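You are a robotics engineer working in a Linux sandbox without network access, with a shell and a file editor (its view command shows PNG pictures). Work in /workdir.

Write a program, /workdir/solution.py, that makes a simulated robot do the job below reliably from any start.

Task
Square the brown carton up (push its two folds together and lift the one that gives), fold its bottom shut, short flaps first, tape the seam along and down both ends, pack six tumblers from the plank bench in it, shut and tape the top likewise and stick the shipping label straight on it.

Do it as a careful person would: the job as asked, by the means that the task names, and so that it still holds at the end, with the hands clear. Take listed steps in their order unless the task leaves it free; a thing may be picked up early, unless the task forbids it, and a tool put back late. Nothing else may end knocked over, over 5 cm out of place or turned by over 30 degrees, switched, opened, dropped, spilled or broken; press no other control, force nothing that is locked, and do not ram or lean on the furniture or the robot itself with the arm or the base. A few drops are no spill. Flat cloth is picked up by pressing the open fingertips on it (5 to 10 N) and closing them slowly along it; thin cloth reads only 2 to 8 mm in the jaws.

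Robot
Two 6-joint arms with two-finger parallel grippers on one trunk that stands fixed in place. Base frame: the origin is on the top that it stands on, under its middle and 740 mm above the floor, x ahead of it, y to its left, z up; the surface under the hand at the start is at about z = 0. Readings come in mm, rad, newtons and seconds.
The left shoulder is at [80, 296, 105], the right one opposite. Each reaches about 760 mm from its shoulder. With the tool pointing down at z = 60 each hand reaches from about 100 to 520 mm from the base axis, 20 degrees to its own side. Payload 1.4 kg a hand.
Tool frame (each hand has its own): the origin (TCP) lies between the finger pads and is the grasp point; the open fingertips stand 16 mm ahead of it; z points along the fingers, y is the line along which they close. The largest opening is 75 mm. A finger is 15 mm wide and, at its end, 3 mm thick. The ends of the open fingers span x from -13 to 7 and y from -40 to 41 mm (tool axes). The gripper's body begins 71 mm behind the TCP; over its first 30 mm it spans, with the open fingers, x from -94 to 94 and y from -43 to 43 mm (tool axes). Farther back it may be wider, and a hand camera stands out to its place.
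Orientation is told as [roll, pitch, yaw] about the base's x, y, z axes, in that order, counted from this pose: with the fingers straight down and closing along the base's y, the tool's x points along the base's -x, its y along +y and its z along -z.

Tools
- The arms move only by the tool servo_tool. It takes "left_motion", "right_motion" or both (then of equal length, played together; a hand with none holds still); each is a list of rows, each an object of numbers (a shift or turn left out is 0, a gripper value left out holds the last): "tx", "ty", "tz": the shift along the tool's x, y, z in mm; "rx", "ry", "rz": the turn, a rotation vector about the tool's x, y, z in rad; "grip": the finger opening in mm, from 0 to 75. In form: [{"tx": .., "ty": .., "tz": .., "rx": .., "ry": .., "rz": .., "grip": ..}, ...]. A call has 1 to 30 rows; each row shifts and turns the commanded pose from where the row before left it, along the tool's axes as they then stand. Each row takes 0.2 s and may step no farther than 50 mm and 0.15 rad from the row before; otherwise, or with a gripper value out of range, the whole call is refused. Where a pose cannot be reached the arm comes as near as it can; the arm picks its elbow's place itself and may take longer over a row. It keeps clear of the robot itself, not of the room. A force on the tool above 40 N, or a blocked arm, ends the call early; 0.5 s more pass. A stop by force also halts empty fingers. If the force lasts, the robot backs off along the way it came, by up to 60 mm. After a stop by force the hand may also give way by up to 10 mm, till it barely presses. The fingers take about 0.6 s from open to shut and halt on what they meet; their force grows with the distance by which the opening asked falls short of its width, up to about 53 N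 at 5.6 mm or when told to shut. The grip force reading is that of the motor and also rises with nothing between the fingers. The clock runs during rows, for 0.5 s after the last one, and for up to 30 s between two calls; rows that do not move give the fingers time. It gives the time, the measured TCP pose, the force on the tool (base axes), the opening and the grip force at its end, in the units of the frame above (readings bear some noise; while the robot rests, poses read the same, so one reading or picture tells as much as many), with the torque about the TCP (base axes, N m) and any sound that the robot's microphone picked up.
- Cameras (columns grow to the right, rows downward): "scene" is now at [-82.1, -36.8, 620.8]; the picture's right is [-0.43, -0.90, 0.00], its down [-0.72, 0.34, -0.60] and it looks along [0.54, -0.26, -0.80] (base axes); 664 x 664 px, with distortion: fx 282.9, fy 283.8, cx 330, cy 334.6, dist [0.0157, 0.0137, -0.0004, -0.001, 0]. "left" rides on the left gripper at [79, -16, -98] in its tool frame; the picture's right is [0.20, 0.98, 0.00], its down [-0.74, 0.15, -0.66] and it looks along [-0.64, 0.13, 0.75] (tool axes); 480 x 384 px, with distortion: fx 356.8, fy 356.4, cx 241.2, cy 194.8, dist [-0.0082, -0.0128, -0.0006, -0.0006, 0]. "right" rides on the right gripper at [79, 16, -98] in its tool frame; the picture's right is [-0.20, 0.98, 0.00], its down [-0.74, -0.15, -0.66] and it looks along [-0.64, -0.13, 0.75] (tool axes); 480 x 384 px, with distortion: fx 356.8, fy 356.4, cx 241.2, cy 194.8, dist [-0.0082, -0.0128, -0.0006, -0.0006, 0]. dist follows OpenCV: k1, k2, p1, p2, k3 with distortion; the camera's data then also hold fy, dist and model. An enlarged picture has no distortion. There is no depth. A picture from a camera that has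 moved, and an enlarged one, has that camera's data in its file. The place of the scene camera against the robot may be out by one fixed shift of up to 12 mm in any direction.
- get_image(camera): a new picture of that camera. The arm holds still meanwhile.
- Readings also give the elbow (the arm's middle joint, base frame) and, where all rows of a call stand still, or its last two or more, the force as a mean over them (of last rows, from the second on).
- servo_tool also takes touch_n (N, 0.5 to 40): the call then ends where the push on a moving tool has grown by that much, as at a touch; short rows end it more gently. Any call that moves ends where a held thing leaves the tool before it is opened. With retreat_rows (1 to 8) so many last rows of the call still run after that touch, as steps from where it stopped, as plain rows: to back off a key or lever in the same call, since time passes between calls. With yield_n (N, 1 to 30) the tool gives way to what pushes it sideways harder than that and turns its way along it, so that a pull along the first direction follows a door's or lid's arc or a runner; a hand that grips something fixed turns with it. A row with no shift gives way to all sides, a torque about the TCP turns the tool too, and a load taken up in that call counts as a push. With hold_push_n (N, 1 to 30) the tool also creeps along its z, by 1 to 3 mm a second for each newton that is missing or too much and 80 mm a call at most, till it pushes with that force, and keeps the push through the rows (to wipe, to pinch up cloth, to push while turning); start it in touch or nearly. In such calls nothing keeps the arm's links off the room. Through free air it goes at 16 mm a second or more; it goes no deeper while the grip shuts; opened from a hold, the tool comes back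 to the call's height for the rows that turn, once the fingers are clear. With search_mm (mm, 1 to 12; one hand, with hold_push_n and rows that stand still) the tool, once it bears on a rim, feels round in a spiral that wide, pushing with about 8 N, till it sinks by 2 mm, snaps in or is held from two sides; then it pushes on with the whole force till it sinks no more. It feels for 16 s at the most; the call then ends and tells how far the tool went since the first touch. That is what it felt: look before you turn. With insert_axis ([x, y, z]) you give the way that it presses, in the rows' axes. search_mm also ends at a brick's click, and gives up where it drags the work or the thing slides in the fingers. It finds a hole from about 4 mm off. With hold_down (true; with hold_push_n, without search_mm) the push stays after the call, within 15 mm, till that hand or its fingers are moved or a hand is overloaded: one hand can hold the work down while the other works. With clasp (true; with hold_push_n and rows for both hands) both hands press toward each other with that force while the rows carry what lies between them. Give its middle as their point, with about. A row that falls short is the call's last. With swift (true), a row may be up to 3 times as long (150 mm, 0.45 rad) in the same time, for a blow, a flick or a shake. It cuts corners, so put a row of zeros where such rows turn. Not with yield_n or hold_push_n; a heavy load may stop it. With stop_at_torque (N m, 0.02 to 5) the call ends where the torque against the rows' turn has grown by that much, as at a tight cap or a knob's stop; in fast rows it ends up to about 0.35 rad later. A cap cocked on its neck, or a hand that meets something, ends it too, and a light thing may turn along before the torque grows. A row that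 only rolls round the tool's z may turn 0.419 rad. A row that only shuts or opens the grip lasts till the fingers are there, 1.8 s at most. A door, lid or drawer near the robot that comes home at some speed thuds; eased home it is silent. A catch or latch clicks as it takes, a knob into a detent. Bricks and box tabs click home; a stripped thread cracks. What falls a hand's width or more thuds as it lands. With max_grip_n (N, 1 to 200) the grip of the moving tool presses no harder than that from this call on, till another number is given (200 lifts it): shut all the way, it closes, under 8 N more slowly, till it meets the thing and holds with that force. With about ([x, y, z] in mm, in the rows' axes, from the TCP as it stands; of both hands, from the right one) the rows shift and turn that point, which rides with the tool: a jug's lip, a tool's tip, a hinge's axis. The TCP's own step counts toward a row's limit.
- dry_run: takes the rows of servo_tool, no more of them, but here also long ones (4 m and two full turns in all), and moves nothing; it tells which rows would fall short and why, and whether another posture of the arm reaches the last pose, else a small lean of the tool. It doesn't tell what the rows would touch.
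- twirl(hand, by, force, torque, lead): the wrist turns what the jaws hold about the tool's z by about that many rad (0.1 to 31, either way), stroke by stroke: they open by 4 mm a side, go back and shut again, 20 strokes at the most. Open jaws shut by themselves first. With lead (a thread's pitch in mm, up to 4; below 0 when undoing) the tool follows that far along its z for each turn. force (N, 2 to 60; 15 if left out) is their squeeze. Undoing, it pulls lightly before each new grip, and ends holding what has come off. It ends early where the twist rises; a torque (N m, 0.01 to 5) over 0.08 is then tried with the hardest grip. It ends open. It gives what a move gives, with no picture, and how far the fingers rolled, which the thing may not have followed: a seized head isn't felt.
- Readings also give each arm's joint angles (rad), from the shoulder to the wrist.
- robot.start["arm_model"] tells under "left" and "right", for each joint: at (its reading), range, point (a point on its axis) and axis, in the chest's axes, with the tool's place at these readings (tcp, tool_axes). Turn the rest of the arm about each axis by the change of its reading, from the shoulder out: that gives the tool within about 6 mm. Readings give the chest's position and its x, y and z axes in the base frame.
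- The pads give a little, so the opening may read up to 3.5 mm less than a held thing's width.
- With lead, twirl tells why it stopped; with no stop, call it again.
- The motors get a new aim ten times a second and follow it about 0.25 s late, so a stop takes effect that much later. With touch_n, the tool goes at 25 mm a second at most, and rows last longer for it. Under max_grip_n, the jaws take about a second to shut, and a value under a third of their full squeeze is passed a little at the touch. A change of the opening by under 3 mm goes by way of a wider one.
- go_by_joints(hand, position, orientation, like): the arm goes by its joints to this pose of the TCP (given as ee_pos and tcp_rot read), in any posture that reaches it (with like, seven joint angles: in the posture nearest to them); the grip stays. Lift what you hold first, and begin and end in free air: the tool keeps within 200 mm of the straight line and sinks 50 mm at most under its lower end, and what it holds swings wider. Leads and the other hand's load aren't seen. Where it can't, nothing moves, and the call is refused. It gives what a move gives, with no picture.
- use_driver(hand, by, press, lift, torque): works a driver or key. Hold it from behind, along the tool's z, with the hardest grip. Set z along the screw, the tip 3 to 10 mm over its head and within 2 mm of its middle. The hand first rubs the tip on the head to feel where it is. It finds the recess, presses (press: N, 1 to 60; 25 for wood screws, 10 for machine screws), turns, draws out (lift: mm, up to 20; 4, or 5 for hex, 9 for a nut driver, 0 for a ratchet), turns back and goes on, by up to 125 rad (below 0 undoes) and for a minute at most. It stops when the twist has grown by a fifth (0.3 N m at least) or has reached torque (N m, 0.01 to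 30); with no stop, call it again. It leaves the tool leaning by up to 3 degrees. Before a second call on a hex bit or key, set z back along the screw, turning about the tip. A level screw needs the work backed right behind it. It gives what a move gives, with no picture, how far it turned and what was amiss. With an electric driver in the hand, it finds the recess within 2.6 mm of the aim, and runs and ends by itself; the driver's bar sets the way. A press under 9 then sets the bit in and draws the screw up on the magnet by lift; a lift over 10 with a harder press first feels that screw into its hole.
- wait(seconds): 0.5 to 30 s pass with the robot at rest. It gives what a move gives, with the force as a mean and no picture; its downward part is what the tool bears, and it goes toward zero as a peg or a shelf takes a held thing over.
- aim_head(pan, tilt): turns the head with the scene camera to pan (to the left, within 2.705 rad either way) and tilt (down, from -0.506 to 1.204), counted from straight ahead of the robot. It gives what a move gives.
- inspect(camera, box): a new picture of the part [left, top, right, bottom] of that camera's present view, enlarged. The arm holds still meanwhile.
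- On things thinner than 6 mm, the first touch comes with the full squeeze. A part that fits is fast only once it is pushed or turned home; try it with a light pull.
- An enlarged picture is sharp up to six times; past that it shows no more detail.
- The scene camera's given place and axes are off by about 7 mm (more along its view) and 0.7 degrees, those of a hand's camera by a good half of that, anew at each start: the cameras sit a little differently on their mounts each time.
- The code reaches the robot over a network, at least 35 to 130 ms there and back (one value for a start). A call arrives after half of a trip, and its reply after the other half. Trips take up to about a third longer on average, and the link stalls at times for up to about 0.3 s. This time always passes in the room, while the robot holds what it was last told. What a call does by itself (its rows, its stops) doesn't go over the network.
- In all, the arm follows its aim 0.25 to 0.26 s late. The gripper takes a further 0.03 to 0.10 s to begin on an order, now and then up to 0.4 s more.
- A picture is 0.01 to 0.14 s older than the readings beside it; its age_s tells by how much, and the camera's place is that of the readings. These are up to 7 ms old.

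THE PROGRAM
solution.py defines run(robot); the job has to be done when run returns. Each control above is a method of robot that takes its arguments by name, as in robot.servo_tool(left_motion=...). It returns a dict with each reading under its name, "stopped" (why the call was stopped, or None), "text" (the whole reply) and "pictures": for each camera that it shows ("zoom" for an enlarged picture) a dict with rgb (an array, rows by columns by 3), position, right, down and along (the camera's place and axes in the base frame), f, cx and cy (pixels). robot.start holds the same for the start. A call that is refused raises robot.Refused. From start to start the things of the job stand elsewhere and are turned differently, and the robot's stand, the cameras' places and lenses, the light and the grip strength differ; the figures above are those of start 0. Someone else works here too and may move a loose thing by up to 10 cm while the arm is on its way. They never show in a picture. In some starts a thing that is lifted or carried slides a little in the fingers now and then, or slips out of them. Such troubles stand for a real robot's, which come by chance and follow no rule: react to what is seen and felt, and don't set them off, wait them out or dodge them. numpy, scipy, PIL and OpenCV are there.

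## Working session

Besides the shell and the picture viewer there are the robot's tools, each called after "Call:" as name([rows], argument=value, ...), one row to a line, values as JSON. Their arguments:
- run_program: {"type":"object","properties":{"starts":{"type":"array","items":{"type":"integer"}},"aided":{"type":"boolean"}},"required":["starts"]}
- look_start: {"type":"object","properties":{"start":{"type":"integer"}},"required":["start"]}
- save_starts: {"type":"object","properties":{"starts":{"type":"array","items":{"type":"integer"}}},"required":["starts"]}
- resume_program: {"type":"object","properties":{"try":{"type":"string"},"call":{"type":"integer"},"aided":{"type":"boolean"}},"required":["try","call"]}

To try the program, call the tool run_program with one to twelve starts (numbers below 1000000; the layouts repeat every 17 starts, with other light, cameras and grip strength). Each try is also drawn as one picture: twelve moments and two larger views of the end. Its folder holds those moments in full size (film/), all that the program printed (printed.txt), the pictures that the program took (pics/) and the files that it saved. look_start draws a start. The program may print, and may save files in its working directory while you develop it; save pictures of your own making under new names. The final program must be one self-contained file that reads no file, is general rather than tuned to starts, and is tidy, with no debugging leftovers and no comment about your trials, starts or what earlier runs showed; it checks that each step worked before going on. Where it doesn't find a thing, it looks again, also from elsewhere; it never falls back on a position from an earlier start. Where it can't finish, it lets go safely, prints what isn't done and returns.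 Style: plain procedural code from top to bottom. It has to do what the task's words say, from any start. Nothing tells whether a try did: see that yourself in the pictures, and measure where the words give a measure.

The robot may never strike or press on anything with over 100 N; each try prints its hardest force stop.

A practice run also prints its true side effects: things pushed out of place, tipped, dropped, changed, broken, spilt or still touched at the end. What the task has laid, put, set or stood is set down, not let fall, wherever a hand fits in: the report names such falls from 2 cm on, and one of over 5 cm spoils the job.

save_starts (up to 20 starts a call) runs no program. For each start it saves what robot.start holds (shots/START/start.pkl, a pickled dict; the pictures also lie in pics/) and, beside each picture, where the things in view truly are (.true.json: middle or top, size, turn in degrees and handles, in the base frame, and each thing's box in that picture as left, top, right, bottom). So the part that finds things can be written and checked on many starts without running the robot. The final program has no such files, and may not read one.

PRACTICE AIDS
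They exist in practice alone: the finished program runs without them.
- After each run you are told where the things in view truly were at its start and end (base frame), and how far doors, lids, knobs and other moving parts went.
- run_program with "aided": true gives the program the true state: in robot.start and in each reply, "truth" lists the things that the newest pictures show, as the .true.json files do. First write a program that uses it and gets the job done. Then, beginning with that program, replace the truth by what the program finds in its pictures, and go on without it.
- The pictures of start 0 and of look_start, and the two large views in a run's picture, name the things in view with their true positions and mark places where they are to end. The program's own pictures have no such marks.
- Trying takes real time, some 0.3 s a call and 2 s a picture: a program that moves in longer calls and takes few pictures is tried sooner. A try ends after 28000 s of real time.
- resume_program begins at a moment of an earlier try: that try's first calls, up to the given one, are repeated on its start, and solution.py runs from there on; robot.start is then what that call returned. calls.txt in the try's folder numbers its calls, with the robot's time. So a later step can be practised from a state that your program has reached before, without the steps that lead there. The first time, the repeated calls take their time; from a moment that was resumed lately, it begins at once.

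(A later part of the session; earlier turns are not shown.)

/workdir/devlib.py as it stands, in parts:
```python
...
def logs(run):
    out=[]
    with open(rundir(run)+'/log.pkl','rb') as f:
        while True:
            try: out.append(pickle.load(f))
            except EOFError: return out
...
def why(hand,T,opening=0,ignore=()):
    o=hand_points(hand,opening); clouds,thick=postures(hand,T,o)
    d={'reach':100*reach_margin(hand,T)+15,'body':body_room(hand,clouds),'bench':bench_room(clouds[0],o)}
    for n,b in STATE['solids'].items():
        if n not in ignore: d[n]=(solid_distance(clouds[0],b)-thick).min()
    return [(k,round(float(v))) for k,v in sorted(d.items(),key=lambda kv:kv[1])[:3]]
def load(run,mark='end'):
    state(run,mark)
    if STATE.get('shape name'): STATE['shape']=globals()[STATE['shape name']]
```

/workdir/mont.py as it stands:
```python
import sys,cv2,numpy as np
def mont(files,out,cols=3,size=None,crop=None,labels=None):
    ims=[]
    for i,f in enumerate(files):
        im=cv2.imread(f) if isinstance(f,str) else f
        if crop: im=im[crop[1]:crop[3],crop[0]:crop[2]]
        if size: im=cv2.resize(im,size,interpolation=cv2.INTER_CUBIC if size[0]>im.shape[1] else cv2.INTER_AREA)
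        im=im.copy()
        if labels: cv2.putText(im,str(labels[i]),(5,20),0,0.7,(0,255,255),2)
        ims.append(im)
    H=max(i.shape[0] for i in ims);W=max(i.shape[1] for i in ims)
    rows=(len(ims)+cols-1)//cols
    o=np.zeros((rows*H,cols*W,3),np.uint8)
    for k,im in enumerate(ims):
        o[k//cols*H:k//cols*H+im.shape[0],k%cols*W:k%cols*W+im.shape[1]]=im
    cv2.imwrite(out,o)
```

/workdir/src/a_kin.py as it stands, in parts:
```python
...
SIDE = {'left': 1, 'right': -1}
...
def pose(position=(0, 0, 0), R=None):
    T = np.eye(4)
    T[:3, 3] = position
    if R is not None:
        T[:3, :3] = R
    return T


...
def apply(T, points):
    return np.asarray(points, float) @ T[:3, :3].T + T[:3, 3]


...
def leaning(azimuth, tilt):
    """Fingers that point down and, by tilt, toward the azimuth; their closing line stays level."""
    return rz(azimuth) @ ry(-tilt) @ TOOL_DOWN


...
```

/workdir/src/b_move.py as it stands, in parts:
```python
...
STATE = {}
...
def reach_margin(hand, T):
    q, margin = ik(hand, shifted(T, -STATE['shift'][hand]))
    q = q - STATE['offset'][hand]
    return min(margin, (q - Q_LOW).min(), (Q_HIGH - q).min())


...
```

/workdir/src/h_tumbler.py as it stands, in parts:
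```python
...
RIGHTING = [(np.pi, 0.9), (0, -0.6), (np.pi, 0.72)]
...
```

```bash
cd /workdir && cat src/h_tumbler.py; sed -n 73,128p src/e_see.py
```

```text
# ---------------------------------------------------------------- tumblers

GLASS_GRIP = 49.0
GRASP_TILTS = (0, 0.3, 0.5, 0.7)
RIGHTING = [(np.pi, 0.9), (0, -0.6), (np.pi, 0.72)]
ROW_Y = 39.0


def from_under_label(spot):
    """The shift that takes a tumbler at that spot out from under the label, which overhangs its feeder."""
    shifts = (far * rz(heading)[:, 0] for far in (0, 6, 12, 18, 100) for heading in np.arange(12) * np.pi / 6)
    return next(shift for shift in shifts if solid_distance(vec(*spot[:2], 5) + shift, STATE['solids']['label']) > 32)


def tumbler_grasp(hand, spot, tilt, name):
    """The roomiest pose with that tilt for holding a tumbler at a spot on the bench, and its margin. A hand that has
    missed there twice doesn't try again."""
    if missed_by(spot).count(hand) > 1 or np.linalg.norm(from_under_label(spot)) > 20:
        return -np.inf, None
    grasps = (pose((*spot[:2], GLASS_GRIP), leaning(bearing(spot, hand) + turn, tilt))
              for turn in np.radians([0, 20, -20, 40, -40, 60, -60, 80, -80, 100, -100]))
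    margin, way = roomiest(hand, ([T, raised(hand, T, 25), raised(hand, T, 65)] for T in grasps
                                  if reach_margin(hand, shifted(T, 12 * Z)) > 0.05), 68, [name], ample=14)
    return margin, way and way[0]


def grippable(name):
    return any(tumbler_grasp(hand, STATE['tumblers'][name], tilt, name)[0] > 3 for tilt in GRASP_TILTS for hand in SIDE)


def confirm_tumbler(hand, spot):
    """How far off its spot the hand's camera sees the tumbler under it. A place that surprises has to show in two
    pictures. Seen at a flat angle, a rim that seems nearer or farther is rather higher or lower."""
    (x, y), expected = spot[:2], 0 * Z
    for _ in range(2):
        view = look(hand)
        rims = tumblers_in(view, (x - 18, x + 18, y - 18, y + 18), hidden=5)
        off = min((vec(*(rim - (x, y)), 0) for score, rim in rims if score > 0.45), default=1e3 * X, key=np.linalg.norm)
        sight = unit(vec(x, y, GLASS_HEIGHT) - view['T'][:3, 3])
        off = off - sight * (off @ sight) * np.clip((0.75 + sight[2]) / 0.3, 0, 0.9)
        print('take', hand, spot[:2].round(), off.round(1), sight[2].round(2))  # DEV
        if np.linalg.norm(off - expected) < 4 and np.linalg.norm(off) < 15:
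            return off
        expected = off
    STATE['misses'].append((hand, spot))
    raise Trouble('a tumbler is not where it was')


def grip_tumbler(hand, name, grasp, frame, rest):
    """Grips the tumbler that has that pose, and lifts it. With the hand at rest, it would stand on the bench."""
    move(step=15, **{hand: [raised(hand, grasp, 30), grasp]})
    if not 38 < set_grip(hand, 0, max_grip_n=15) < 54:
        STATE['misses'].append((hand, frame[:3, 3]))
        set_grip(hand, 68)
        raise Trouble('the fingers have missed a tumbler')
    forget_tumbler(name)
    STATE['holding'][hand] = (name, rest, rest[2, 3] + (inverse(frame) @ where(hand))[2, 3] - (inverse(frame) @ grasp)[2, 3])
    STATE['held'][hand] = apply(inverse(grasp) @ frame, tumbler_outline(6))
    out = shifted(grasp, from_under_label(frame[:3, 3]))
    move(step=20, **{hand: [raised(hand, out, up) for up in (6, 30, 65)]})


def take_tumbler(hand, name, grasp):
    travel({hand: 68}, **{hand: raised(hand, grasp, 65)})
    move(step=20, **{hand: raised(hand, grasp, 40)})
    off = confirm_tumbler(hand, grasp[:3, 3])
    grip_tumbler(hand, name, shifted(grasp, off), pose(grasp[:3, 3] * [1, 1, 0] + off), shifted(grasp, off * [1, 1, 0]))


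def let_go(hand, opening):
    del STATE['holding'][hand]
    STATE['held'][hand], STATE['load'][hand] = np.zeros((0, 3)), (0, None)
    set_grip(hand, opening)


def put_tumbler(hand, spot):
    name, _, height = STATE['holding'][hand]
    spot = shifted(spot, (height - spot[2, 3]) * Z)
    travel(**{hand: raised(hand, spot, 65)})
    move(step=15, **{hand: [raised(hand, spot, 30), raised(hand, spot, 8), shifted(spot, -3 * Z)]})
    here = where(hand)
    let_go(hand, 68)
    note_tumbler(name, here[:3, 3])
    move(step=20, **{hand: [raised(hand, spot, 30), raised(hand, spot, 65)]})


def free_spots(name, zones):
    """Places on the bench where a tumbler would stand clear of the zones and of everything else."""
    grid, free = (a[::4, ::4] for a in STATE['wood'])
    spots = grid[(free > 40) & (grid[..., 0] > 100) & (grid[..., 0] < 560) & (np.abs(grid[..., 1]) < 520)]
    for margin, box in [(35, zone) for zone in zones] + [(58, box) for n, box in STATE['solids'].items() if n != name]:
        spots = spots[solid_distance(spots + 10 * Z, box) > margin]
    return spots


def side_grasps(hand, frame, name, tilts):
    """The roomiest of these (turn, tilt) for gripping a fallen tumbler across: the margin and the hand's pose."""
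    heading, middle = np.arctan2(frame[1, 2], frame[0, 2]), apply(frame, 42 * Z) + 2 * Z
    poses = (pose(middle, leaning(heading + turn, tilt)) for turn, tilt in tilts)
    margin, way = roomiest(hand, ([T, raised(hand, T, 30), raised(hand, T, 70)] for T in poses
                                  if reach_margin(hand, shifted(T, 10 * Z)) > 0.07), 68, [name], ample=10)
    return margin, way and way[0]


def resting_pose(hand, name, hold, upright):
    """Where the hand that holds a fallen tumbler so can stand it on the bench, or else lay it down so that a hand can."""
    frame = STATE['fallen'][name]
    spots = sorted(free_spots(name, []), key=lambda spot: abs(base_distance(hand, spot) - 400) + np.linalg.norm(spot - frame[:3, 3]) / 3)
    for spot, yaw in itertools.product(spots[:80:2], range(0, 360, 30)):
        there = place(*spot[:2], yaw) @ (np.eye(4) if upright else pose((-29, 0, frame[2, 3]), ry(1.48)))
        T = there @ hold
        if (reach_margin(hand, shifted(T, 10 * Z)) > 0.1 and roomiest(hand, [[T, raised(hand, T, 65)]], 68, [name])[0] > 10
                and (upright or any(side_grasps(h, there, name, RIGHTING)[0] >= 10 for h in SIDE))):
            return T
    return None


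def stand_up(name):
    """Grips a fallen tumbler across, the hand tilted along it, and turns it upright. Where no such grip has room, it is
    first laid down elsewhere."""
    frame = STATE['fallen'][name]
    for tilts, hand in itertools.product((RIGHTING, [(turn, tilt) for tilt in (0, 0.35, 0.7) for turn in (np.pi, 0)]), SIDE):
        margin, grasp = side_grasps(hand, frame, name, tilts)
        rest = resting_pose(hand, name, inverse(frame) @ grasp, tilts is RIGHTING) if margin > 2 else None
        if rest is not None:
            print('stand up', hand, tilts is RIGHTING, margin)  # DEV
            park(OTHER[hand])
            travel({hand: 72}, **{hand: raised(hand, grasp, 70)})
            grip_tumbler(hand, name, grasp, frame, rest)
            return put_tumbler(hand, rest)
    raise Trouble('no hand can stand a fallen tumbler up')


def gather_tumblers():
    """Finds the tumblers that are not packed yet, and stands up any that has fallen over."""
    for _ in range(6):
        see_tumblers()
        if not STATE['fallen']:
            return
        STATE['one is lost'] = True
        stand_up(next(iter(STATE['fallen'])))
    raise Trouble('a tumbler does not stay upright')


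def pull_free(name):
    """Takes a tumbler's wall loosely between the fingertips and slides it out of a tight spot. Tells whether it could."""
    spot, boxes = STATE['tumblers'][name], [box for other, box in STATE['solids'].items() if other != name]
    headings, turns = np.radians(np.arange(0, 360, 30)), (np.pi / 2, -np.pi / 2)
    for tilt, far, heading, hand, turn in itertools.product((0, 0.35, 0.7), (40, 70), headings, SIDE, turns):
        shift = far * rz(heading)[:, 0]
        fork = fingers_at(spot + 22 * unit(shift) + (56 - 6 * tilt) * Z, leaning(heading + turn, tilt), vec(-5, 0, 8 * tilt))
        way = [raised(hand, fork, 60), shifted(fork, 20 * Z), fork, shifted(fork, shift), shifted(fork, shift + 20 * Z)]
        if (roomiest(hand, [way], 20, [name])[0] > 4 and sweep_room(frames_along([pose(spot), pose(spot + shift)], 20), tumbler_outline(12), boxes) > 12
                and max(tumbler_grasp(hand, spot + shift, tilt, name)[0] for tilt in GRASP_TILTS[:2]) > 10):
            print('pull free', hand, spot, shift)  # DEV
            park(OTHER[hand])
            travel({hand: 68}, **{hand: way[0]})
            fix = confirm_tumbler(hand, spot)
            way = [shifted(T, fix) for T in way]
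            set_grip(hand, 20, max_grip_n=200)
            move(step=10, **{hand: way[1:3]})
            set_grip(hand, 8)
            move(step=6, **{hand: way[3]})
            set_grip(hand, 18)
            move(step=10, **{hand: [way[4], raised(hand, way[4], 40)]})
            note_tumbler(name, spot + fix + shift)
            return True
    return False


def relocate(name, spots, takers=()):
    """Moves a tumbler to the first of these spots that a hand can set it down on, and from which these takers can
    grip it upright. Tells whether there was one."""
    for needed in (10, 3):
        grasps = [(h, tilt, *tumbler_grasp(h, STATE['tumblers'][name], tilt, name)) for tilt in GRASP_TILTS for h in SIDE]
        grasps = [grasp for grasp in grasps if grasp[2] > needed]
        for spot in spots if grasps else ():
            for hand, tilt, _, grasp in grasps:
                margin, there = tumbler_grasp(hand, spot, tilt, name)
                if margin > needed and all(tumbler_grasp(h, spot, 0, name)[0] > needed for h in takers):
                    print('relocate', hand, tilt, spot[:2])  # DEV
                    park(OTHER[hand])
                    take_tumbler(hand, name, grasp)
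                    put_tumbler(hand, there)
                    return True
    return False


def clear_tumblers(zones):
    """Sets the tumblers that stand in these zones aside, if possible where the hands that will pack them reach well."""
    def blocking():
        return [n for n, spot in STATE['tumblers'].items() if min(solid_distance(spot + 10 * Z, zone) for zone in zones) < 30]

    def best_spots(name):
        aside = [spot for n, spot in STATE['tumblers'].items() if n not in blocking()]
        short = [h for h in ('right', 'left') if sum(base_distance(h, spot) < 440 for spot in aside) < 3] or ['left']
        return sorted(free_spots(name, zones), key=lambda spot: np.linalg.norm(spot - STATE['tumblers'][name]) + 3 * min(
            max(0, base_distance(h, spot) - 435) + 30 * k for k, h in enumerate(short)))

    while names := sorted(blocking(), key=lambda n: -STATE['tumblers'][n][0]):
        if not any(relocate(name, best_spots(name)) for name in names) and not any(pull_free(name) for name in names if not grippable(name)):
            raise Trouble('a tumbler cannot be moved out of the way')
    park('left', 'right')


def well_path(hand, x, y, heights):
    """Poses above one another in the open carton, tilted only as far as the wrist needs at each height."""
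    path = []
    for z in heights:
        poses = [STATE['carton'] @ pose((x, y, z), leaning(-SIDE[hand] * np.pi / 2, tilt)) for tilt in np.arange(0, 0.9, 0.04)]
        path.append(next((T for T in poses if reach_margin(hand, T) > 0.05), poses[0]))
    return path


def shove_tumbler(hand, end):
    """With shut fingers, pushes the last tumbler of the hand's row into the corner at that end."""
    y = ROW_Y * SIDE[hand]
    set_grip(hand, 0, max_grip_n=200)
    move(step=15, **{hand: well_path(hand, -14 * end, y, (120, 56))})
    steer(hand, well_path(hand, 46 * end, y, (56,))[0], within=3, step=6, axes=(1, 1, 0))
    print('   shoved', tip_in(STATE['carton'], hand).round())  # DEV
    move(step=20, **{hand: well_path(hand, 25 * end, y, (70, 120, 155, 185, 215, 245))})


def pack_tumbler(hand):
    """Sets the held tumbler down in the hand's own row: the first two on the short flaps, whence they go into the
    corners, the third between them."""
    end = (1, -1, 0)[STATE['packed'].count(hand)]
    seat = (9 if end else 5) + STATE['holding'][hand][2]
    path = well_path(hand, 44 * end, ROW_Y * SIDE[hand], (245, 215, 185, 155, 120, seat + 10, seat - 3))
    confirm_carton()
    travel(**{hand: path[0]})
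    width = gap(hand)
    move(step=15, **{hand: path[1:]})
    above = where(hand)[2, 3] - seat
    print('   packed', hand, tip_in(STATE['carton'], hand, (0, 0, 0)).round(), round(above), gap(hand))  # DEV
    if above > 12 or gap(hand) < width - 3:
        move(step=15, **{hand: path[4::-1]})
        raise Trouble('a tumbler does not go down to the floor of the carton')
    let_go(hand, 56)
    STATE['packed'].append(hand)
    move(step=15, **{hand: path[4]})
    if end:
        shove_tumbler(hand, end)
    else:
        move(step=20, **{hand: path[3::-1]})


def pack_next():
    """Packs one tumbler, or else moves one to where a hand whose row isn't full can grip it upright."""
    hands = [h for h in ('right', 'left') if STATE['packed'].count(h) < 3]
    options = [(base_distance(OTHER[h], spot), h, name, *tumbler_grasp(h, spot, 0, name))
               for h in hands for name, spot in STATE['tumblers'].items()]
    options = [option for option in options if option[3] > 5]
    if options:
        _, hand, name, _, grasp = max(options, key=lambda option: option[0])
        park(OTHER[hand])
        take_tumbler(hand, name, grasp)
        pack_tumbler(hand)
        park(hand)
        see_carton()
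    elif not any(relocate(name, sorted(free_spots(name, []), key=lambda s: np.linalg.norm(s - spot)
                                       + 5 * max(0, base_distance(hands[0], s) - 430)), hands[:1])
                 for name, spot in list(STATE['tumblers'].items())):
        if not any(pull_free(name) for name in list(STATE['tumblers']) if not grippable(name)):
            raise Trouble('no hand can get at a tumbler')
def tumblers_in(view, area, rim=GLASS_HEIGHT, hidden=3):
    """Gold rims round a grey inside: how clear each is, and its place. So many twelfths of a rim may be hidden."""
    x0, x1, y0, y1 = area
    grid, light, warmth, _, inside = seen_from_above(view, (x0 - 30, x1 + 30, y0 - 30, y1 + 30), 1.0, rim)
    gold = np.where(inside, np.minimum(warmth, 1.3) + 0.5 * light, 0)
    ring, within = disc(22, 24), disc(15, 19)
    contrast = np.sort([mean_under(gold, ring[ring @ rz(a)[:, 0] > 22], 1) - mean_under(gold, within[
        within @ rz(a)[:, 0] > 0.96 * np.linalg.norm(within, axis=1)], 1) for a in np.arange(12) * np.pi / 6], axis=0)
    score = np.minimum(contrast[hidden:hidden + 4], 1).mean(0) * (mean_under((warmth < 0.85) & inside, disc(0, 18), 1) > 0.5)
    score *= cv2.dilate(mean_under(cv2.dilate(np.uint8(inside & (warmth > 1.3)), np.ones((3, 3))), ring, 1), np.ones((7, 7))) > 0.08
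    found = []
    for at in peaks(score, 6, 35):
        if score[at] > 0.36:
            near = np.maximum(score - 0.8 * score[at], 0) * (np.linalg.norm(grid - grid[at], axis=2) < 5)
            found.append((score[at], np.tensordot(near, grid[..., :2], 2) / near.sum()))
    return found


def tumbler_outline(count):
    """Points on the edge of a tumbler's foot, then on its rim."""
    return np.vstack([ring_of(17.5, 0 * Z, count), ring_of(GLASS_RADIUS, GLASS_HEIGHT * Z, count)])


def tumbler_shapes(view, middle, span, turns, count=1):
    """The best poses near a place for a tumbler that is turned in one of these ways, and how well each explains what is
    dark and what is gold in the picture."""
    (x, y), sight = middle[:2], unit(view['T'][:3, 3] - middle)
    grid, light, warmth, _, inside = seen_from_above(view, (x - span - 50, x + span + 50, y - span - 50, y + span + 50), 2.0, middle[2])
    dark = inside & ((warmth < 0.7) | (light < np.median(light) - 0.55))
    gold, around, scores = cv2.dilate(np.uint8(inside & (warmth > 1.35)), np.ones((2, 2))), patch(-64, 64, -64, 64, 3), []
    for R in turns:
        points = (tumbler_outline(24) - GLASS_HEIGHT / 2 * Z) @ R.T
        flat = points - np.outer(points[:, 2], sight / sight[2])
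        sides = ConvexHull(flat[:, :2]).equations
        out = (around[:, :2] @ sides[:, :2].T + sides[:, 2]).max(1)
        rim = flat[24:][(points[24:] - points[24:].mean(0)) @ sight > 0] - 2 * (R[:, 2] - R[2, 2] * sight / sight[2])
        scores.append(mean_under(dark, around[out < -3], 2) - mean_under(dark, around[(out > 2) & (out < 8)], 2) + 0.5 * mean_under(gold, rim, 2))
    scores = np.array(scores)[:, 25:-25, 25:-25]
    best = [(at, turns[scores.argmax(0)[at]]) for at in peaks(scores.max(0), count, 20)]
    return [(scores.max(0)[at], pose(grid[25:, 25:][at] - GLASS_HEIGHT / 2 * R[:, 2], R)) for at, R in best]


def fallen_in(view, spot, span):
    """Tumblers that lie on their sides near a spot: how clear each is, on the scale of the rims, and its pose, with the
    origin in the foot and z toward the rim."""
    turns, found = [rz(yaw) @ ry(1.48) for yaw in np.radians(np.arange(0, 360, 5))], []
    for score, frame in tumbler_shapes(view, vec(*spot[:2], 21), span, turns[::3], 1 + span // 30):
        if score > 0.75:
            score, frame = tumbler_shapes(view, apply(frame, GLASS_HEIGHT / 2 * Z), 12, turns)[0]
            standing = tumbler_shapes(view, vec(*apply(frame, GLASS_HEIGHT / 2 * Z)[:2], GLASS_HEIGHT / 2), 24, [np.eye(3)])[0][0]
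            print('fallen', apply(frame, 29 * Z).round(), np.degrees(np.arctan2(frame[1, 2], frame[0, 2])).round(), round(score, 2), round(standing, 2))  # DEV
            found += [(CLEAR_RIM + min(0, score - 1), frame)] * bool(score > max(0.88, standing + 0.05))
    return found


# ---------------------------------------------------------------- fitting edges
```

```bash
cd /workdir && for s in 155:410 157:66 167:350; do echo "== $s"; awk -F'[][]' -v n=${s#*:} '$2>=n' runs/103_start${s%:*}/log.txt | grep -v "C=(\|I=(" | cut -c1-190 | head -22; done; for s in 160:236 169:233; do echo "== $s"; awk -F'[][]' -v n=${s#*:} '$2>=n' runs/103_start${s%:*}/log.txt | grep -v "C=(" | cut -c1-190 | head -12; done
```

```text
== 155:410
[412] take left [359. 303.] [-2.8 -3.5  0. ] -0.84
[413] take left [359. 303.] [-3.  -3.5  0. ] -0.84
[416]    STOP ['stopped in row 5 (left hand): the held thing left the tool; the commanded pose is now the measured one']
[416] While packing the tumblers: a move ended early: stopped in row 5 (left hand): the held thing left the tool; the commanded pose is now the measured one
[416]  ['pack', 'pack_next', 'take_tumbler', 'grip_tumbler', 'move', 'play']
[416] MARK trouble2 clock 722.2 real 974 cpu 58
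[425]    carton [184. -45.] 9.2 [0.88 0.88 0.  ]
[431] fallen [432. 201.  21.] 30.0 1.04 1.11
[431] fallen [412. 193.  21.] 105.0 0.83 1.13
[431] fallen [362. 233.  21.] -75.0 0.96 0.67
[432] fallen [432. 203.  21.] 30.0 1.08 1.13
[432] fallen [480. 217.  21.] -165.0 0.83 0.36
[434] fallen [ 386. -289.   21.] -30.0 0.95 1.29
[435] fallen [136.  -7.  21.] 110.0 0.43 0.27
[435] fallen [ 62. 211.  21.] 0.0 0.75 0.43
[436] fallen [ 528. -517.   21.] -25.0 1.13 0.71
[436] fallen [ 400. -293.   21.] -110.0 0.73 1.27
[439] fallen [ 154. -485.   21.] -85.0 0.64 0.62
[443] fallen [428. 180.  21.] -130.0 0.97 1.06
[443] fallen [364. 230.  21.] -80.0 0.94 0.61
[443] fallen [262.   6.  21.] 40.0 0.55 0.46
[443] fallen [366. 182.  21.] 90.0 0.65 0.45
== 157:66
[68] take right [ 400. -302.] [-1.5  0.7 -1.8] -0.42
[72]    HEARD thud
[72]    STOP ['stopped in row 7 (right hand): the held thing left the tool; the commanded pose is now the measured one']
[72] While making room: a move ended early: stopped in row 7 (right hand): the held thing left the tool; the commanded pose is now the measured one
[72]  ['make_room', 'clear_tumblers', '<genexpr>', 'relocate', 'put_tumbler', 'travel', 'play']
[72] MARK trouble1 clock 99.2 real 175 cpu 21
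[85] fallen [244. -95.  21.] 15.0 0.97 1.18
[85] fallen [ 246. -207.   21.] -35.0 1.0 1.28
[85] fallen [ 188. -147.   21.] -30.0 0.99 1.2
[85] fallen [ 302. -151.   21.] -15.0 0.91 1.21
[85] fallen [ 360. -209.   21.] -15.0 0.88 1.16
[86] fallen [ 194. -155.   21.] 45.0 0.93 1.18
[87] fallen [ 334. -301.   21.] -170.0 1.23 0.72
[88] fallen [ 406. -231.   21.] 155.0 0.88 0.49
[96] tumblers [[353.0, -204.0], [180.0, -147.0], [238.0, -89.0], [238.0, -204.0], [295.0, -147.0], [362.0, -296.0]] ['tumbler 5']
[96] While making room: no hand can stand a fallen tumbler up
[96]  ['make_room', 'gather_tumblers', 'stand_up']
[96] MARK trouble2 clock 105.3 real 219 cpu 28
[106] fallen [ 246. -207.   21.] -35.0 1.04 1.29
[106] fallen [244. -95.  21.] 15.0 0.97 1.17
[106] fallen [ 188. -147.   21.] -30.0 0.99 1.19
[106] fallen [ 306. -149.   21.] -15.0 0.88 1.21
== 167:350
[350] take left [378. 161.] [-2.  -0.5  0. ] -0.86
[354] confirm 0.89 0.91 1
[355]    STOP ['stopped in row 2 (left hand): the held thing left the tool; the commanded pose is now the measured one']
[355] While packing the tumblers: a move ended early: stopped in row 2 (left hand): the held thing left the tool; the commanded pose is now the measured one
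[355]  ['pack', 'pack_next', 'pack_tumbler', 'travel', 'play']
[355] MARK trouble2 clock 652.9 real 864 cpu 45
[363]    carton [190. -40.] 9.9 [0.87 0.89 2.5 ]
[367] fallen [ 410. -149.   21.] 0.0 0.77 1.04
[367] fallen [ 534. -141.   21.] -15.0 0.78 1.07
[369] fallen [430.  63.  21.] -165.0 0.76 0.3
[370] fallen [348. 101.  21.] -90.0 1.12 0.64
[370] fallen [282.  25.  21.] 120.0 1.05 0.61
[371] fallen [ 442. -511.   21.] -55.0 0.74 0.69
[371] fallen [ 482. -551.   21.] 140.0 0.63 0.71
[371] fallen [ 562. -435.   21.] -155.0 0.64 0.63
[371] fallen [ 466. -415.   21.] -105.0 0.56 0.54
[372] fallen [ 452. -521.   21.] -55.0 0.69 0.65
[373] fallen [138.  -3.  21.] 100.0 0.61 0.61
[373] fallen [ 172. -105.   21.] -170.0 0.62 0.56
[374] fallen [148.  17.  21.] -140.0 0.65 0.71
[381] fallen [310.   8.  21.] -160.0 0.46 0.4
[384] fallen [302.  20.  21.] 170.0 0.63 0.51
== 160:236
[238] gun [ 486.24 -700.63] 42.4 0.89 [ 541. -627.] []
[238] gun goal [ 336.24 -580.63] 42.41295702450334
[238] drag gun tip_drag [ 0. -6. 26.] [-125.  100.    0.] [ 361. -600.] 42.0
[241]    STOP ['stopped in row 7 (right hand): the force on the tool passed its limit at 40 N (the readings are from after the stop); the commanded pose is now the me']
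[241] While taping the bottom: a move ended early: stopped in row 7 (right hand): the force on the tool passed its limit at 40 N (the readings are from after the stop); the commanded pose is
[241]  ['tape_bottom', 'tape_shut', 'take_gun', 'draw_gun_near', 'drag_gun', 'slide_gun', 'move', 'play']
[241] MARK trouble1 clock 448.5 real 584 cpu 36
[250]    carton [198. -41.] 11.6 [ 0.83  0.86 -2.5 ]
[252] flap 2 50 0.97
[252] flap 3 56 0.95
[252] flaps [90, 90, 50, 56]
[254] gun [ 479.97 -697.06] 43.6 0.94 [ 533. -622.] []
== 169:233
[235] gun [ 474.32 -624.12] 54.5 0.92 [ 512. -540.] []
[235] gun goal [ 384.32 -534.12] 54.45020669950896
[235] drag gun tip_drag [-0. -0. 26.] [-90.  90.   0.] [ 385. -534.] 55.0
[238]    STOP ['stopped in row 7 (right hand): the force on the tool passed its limit at 40 N (the readings are from after the stop); the commanded pose is now the me']
[238] While taping the bottom: a move ended early: stopped in row 7 (right hand): the force on the tool passed its limit at 40 N (the readings are from after the stop); the commanded pose is
[238]  ['tape_bottom', 'tape_shut', 'take_gun', 'draw_gun_near', 'drag_gun', 'slide_gun', 'move', 'play']
[238] MARK trouble1 clock 450.6 real 576 cpu 34
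[247]    carton [190. -39.] 11.6 [ 0.87  0.89 -2.5 ]
[249] flap 2 53 0.97
[249] flap 3 56 0.98
[249] flaps [90, 90, 53, 56]
[251] gun [ 463.26 -615.52] 55.6 0.96 [ 499. -531.] []
```

```bash
cd /workdir && cat > t2.py <<'E'
from devlib import *
print=__builtins__.print
for r,m in (('103_start155','trouble3'),('103_start157','trouble2'),('103_start167','trouble3')):
    load(r,m); print(r,{n:s[:2].round() for n,s in STATE['tumblers'].items()})
    for name,frame in STATE['fallen'].items():
        print(name,apply(frame,29*Z).round(),np.degrees(np.arctan2(frame[1,2],frame[0,2])).round())
        for hand in SIDE:
            heading, middle = np.arctan2(frame[1, 2], frame[0, 2]), apply(frame, 42 * Z) + 2 * Z
            for turn,tilt in RIGHTING+[(turn, tilt) for tilt in (0, 0.35, 0.7) for turn in (np.pi, 0)]:
                T=pose(middle, leaning(heading + turn, tilt))
                if reach_margin(hand,T)>-0.1: print('  ',hand,round(turn,1),tilt,why(hand,T,68,[name]))
E
python3 t2.py; for s in 155 167; do grep "\] tumblers" runs/103_start$s/log.txt | tail -2; done; python3 - <<'E'
import cv2,numpy as np
ims=[cv2.imread('/workdir/runs/103_start%d/views/%03d.png'%a) for a in ((155,431),(155,436),(157,87),(167,370))]
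cv2.imwrite('/workdir/v/a.png',np.vstack([np.hstack([cv2.resize(i,(560,560)) for i in ims[k:k+2]]) for k in (0,2)]))
E
```

```text
103_start155 {'tumbler 0': array([ 378., -283.]), 'tumbler 1': array([421., 200.])}
tumbler 2 [362. 233.  21.] -75.0
   left 0 -0.6 [('tumbler 1', -16), ('feeder', 5), ('bench', 15)]
   left 3.1 0 [('tumbler 1', -1), ('reach', 25), ('bench', 59)]
   left 0 0 [('tumbler 1', -16), ('bench', 59), ('reach', 73)]
   left 0 0.35 [('tumbler 1', -8), ('bench', 54), ('reach', 90)]
   left 0 0.7 [('tumbler 1', -5), ('bench', 36), ('reach', 91)]
   right 3.1 0.9 [('tumbler 1', -14), ('bench', 7), ('carton', 21)]
   right 3.1 0.72 [('carton', -35), ('tumbler 1', -8), ('reach', 14)]
103_start157 {'tumbler 0': array([ 353., -204.]), 'tumbler 1': array([ 180., -147.]), 'tumbler 2': array([238., -89.]), 'tumbler 3': array([ 238., -204.]), 'tumbler 4': array([ 295., -147.])}
tumbler 5 [ 334. -301.   21.] -170.0
   right 3.1 0.9 [('carton', -3), ('bench', 7), ('body', 12)]
   right 3.1 0.72 [('carton', -4), ('body', 15), ('tumbler 3', 30)]
   right 3.1 0 [('carton', -4), ('feeder', 11), ('tumbler 0', 16)]
   right 3.1 0.35 [('carton', -1), ('body', 29), ('tumbler 0', 31)]
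   right 3.1 0.7 [('carton', -5), ('body', 15), ('tumbler 3', 30)]
103_start167 {'tumbler 0': array([ 521., -138.]), 'tumbler 1': array([ 399., -142.]), 'tumbler 2': array([399., -42.]), 'tumbler 3': array([376.,  53.])}
tumbler 4 [348. 101.  21.] -90.0
   left 0 -0.6 [('tumbler 3', -17), ('tumbler 2', -9), ('carton', 0)]
   left 3.1 0 [('tumbler 3', 5), ('reach', 8), ('carton', 33)]
   left 0 0 [('tumbler 3', -17), ('carton', 3), ('tumbler 2', 28)]
   left 0 0.35 [('tumbler 3', -8), ('carton', 7), ('bench', 54)]
   left 0 0.7 [('tumbler 3', -1), ('carton', 13), ('bench', 36)]
   right 3.1 0.9 [('tumbler 3', -14), ('bench', 7), ('carton', 7)]
   right 3.1 0.72 [('tumbler 3', -8), ('carton', 11), ('tumbler 2', 26)]
   right 3.1 0 [('carton', -24), ('tumbler 3', 5), ('reach', 9)]
   right 3.1 0.35 [('tumbler 3', 1), ('carton', 17), ('tumbler 2', 51)]
   right 3.1 0.7 [('tumbler 3', -8), ('carton', 11), ('tumbler 2', 26)]
[354] tumblers [[424.0, -465.0], [378.0, -283.0], [376.0, -383.0], [421.0, 200.0], [359.0, 303.0], [195.0, 365.0]] []
[446] tumblers [[378.0, -283.0], [421.0, 200.0], [355.0, 261.0]] ['tumbler 2']
[384] tumblers [[521.0, -138.0], [399.0, -142.0], [399.0, -42.0], [376.0, 53.0], [348.0, 130.0]] ['tumbler 4']
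[410] tumblers [[521.0, -138.0], [399.0, -142.0], [399.0, -42.0], [376.0, 53.0], [351.0, 130.0]] ['tumbler 4']
```

View /workdir/v/a.png

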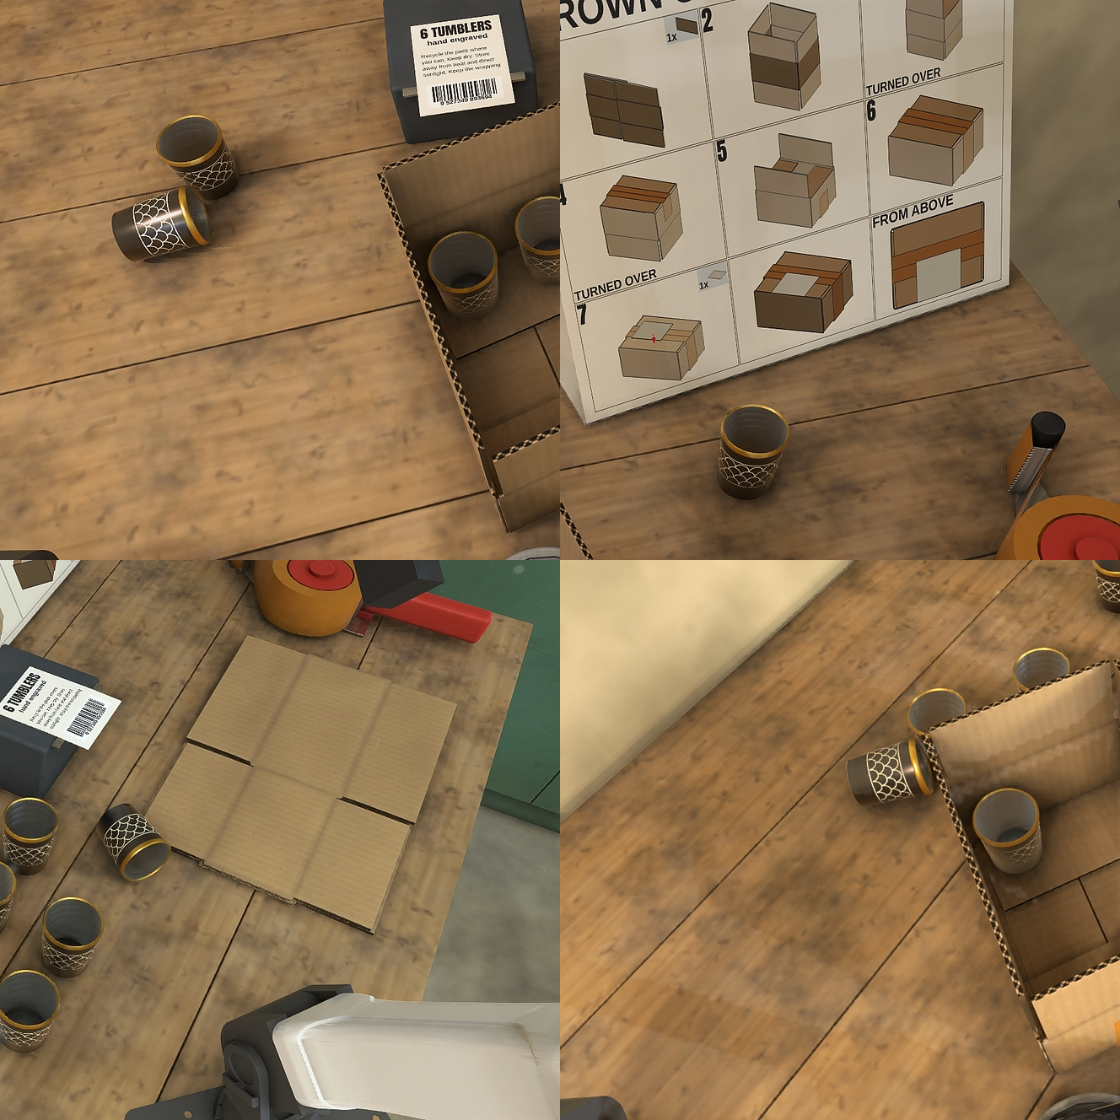

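```bash
cd /workdir && for f in $(grep -l "left the tool" runs/*/log.txt); do grep -A1 "While.*left the tool" $f | grep "'play'" | sed "s|^|$(echo $f | cut -d/ -f2) |; s/'//g" | cut -c1-150; done; python3 - <<'E'
from devlib import *
for r,a,b in (('103_start160',239,242),('103_start169',236,239)):
    for n,cmd,x in logs(r):
        if a<=n<=b: print(r,n,x['right_force'],np.round(x['right_joint angles'],2),x['right_ee_pos'],cmd['right'][:3,3].round())
E
```

```text
084_start10 [113]  [make_room, clear_tumblers, <genexpr>, relocate, put_tumbler, travel, play]
088_start10 [168]  [gather_tumblers, stand_up, grip_tumbler, move, play]
093_start27 [99]  [make_room, clear_tumblers, <genexpr>, relocate, put_tumbler, travel, play]
096_start43 [97]  [make_room, clear_tumblers, <genexpr>, relocate, put_tumbler, travel, play]
096_start49 [117]  [make_room, clear_tumblers, <genexpr>, relocate, put_tumbler, travel, play]
099_start43 [250]  [tape_bottom, tape_shut, take_gun, move, play]
099_start43 [269]  [tape_bottom, tape_shut, take_gun, move, play]
099_start51 [125]  [make_room, clear_tumblers, <genexpr>, relocate, take_tumbler, grip_tumbler, move, play]
099_start55 [72]  [make_room, clear_tumblers, <genexpr>, relocate, put_tumbler, travel, play]
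099_start55 [436]  [pack, pack_next, take_tumbler, grip_tumbler, move, play]
100_start128 [86]  [make_room, clear_tumblers, <genexpr>, relocate, put_tumbler, travel, play]
100_start133 [253]  [tape_bottom, tape_shut, tape_seam, hold_flaps_shut, travel, play]
102_start128 [140]  [make_room, clear_tumblers, <genexpr>, relocate, put_tumbler, travel, play]
102_start139 [370]  [pack, pack_next, take_tumbler, grip_tumbler, move, play]
102_start148 [402]  [pack, pack_next, take_tumbler, grip_tumbler, move, play]
102_start148 [553]  [tape_top, tape_shut, tape_seam, travel, play]
103_start153 [85]  [make_room, clear_tumblers, <genexpr>, relocate, put_tumbler, travel, play]
103_start153 [474]  [pack, pack_next, take_tumbler, grip_tumbler, move, play]
103_start155 [120]  [make_room, clear_tumblers, <genexpr>, relocate, put_tumbler, travel, play]
103_start155 [416]  [pack, pack_next, take_tumbler, grip_tumbler, move, play]
103_start157 [72]  [make_room, clear_tumblers, <genexpr>, relocate, put_tumbler, travel, play]
103_start159 [375]  [pack, pack_next, take_tumbler, grip_tumbler, move, play]
103_start167 [355]  [pack, pack_next, pack_tumbler, travel, play]
103_start160 239 [-9.6, 6.0, -3.1] [-0.56  0.91  0.    0.57  1.02  1.55  0.05] [551.3, -600.1, 130.2] [ 554. -601.  127.]
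103_start160 240 [6.3, -2.5, 5.6] [-0.56  0.91  0.    0.78  0.88  1.55  0.05] [548.9, -598.3, 75.5] [ 546. -595.   58.]
103_start160 241 [4.1, -3.5, 3.0] [-0.55  0.85  0.    0.86  0.94  1.53  0.05] [530.0, -576.5, 71.7] [ 429. -500.   64.]
103_start169 236 [1.0, 0.1, -0.2] [-0.41  0.83  0.    0.62  1.27  1.59 -0.04] [524.8, -507.2, 133.3] [ 523. -511.  133.]
103_start169 237 [5.8, -1.6, 4.0] [-0.41  0.9   0.    0.71  1.22  1.59 -0.04] [520.8, -507.8, 77.1] [ 519. -509.   70.]
103_start169 238 [-9.1, 4.3, -1.5] [-0.39  0.72  0.    1.04  1.12  1.58 -0.04] [490.7, -479.5, 71.9] [ 429. -420.   66.]
```

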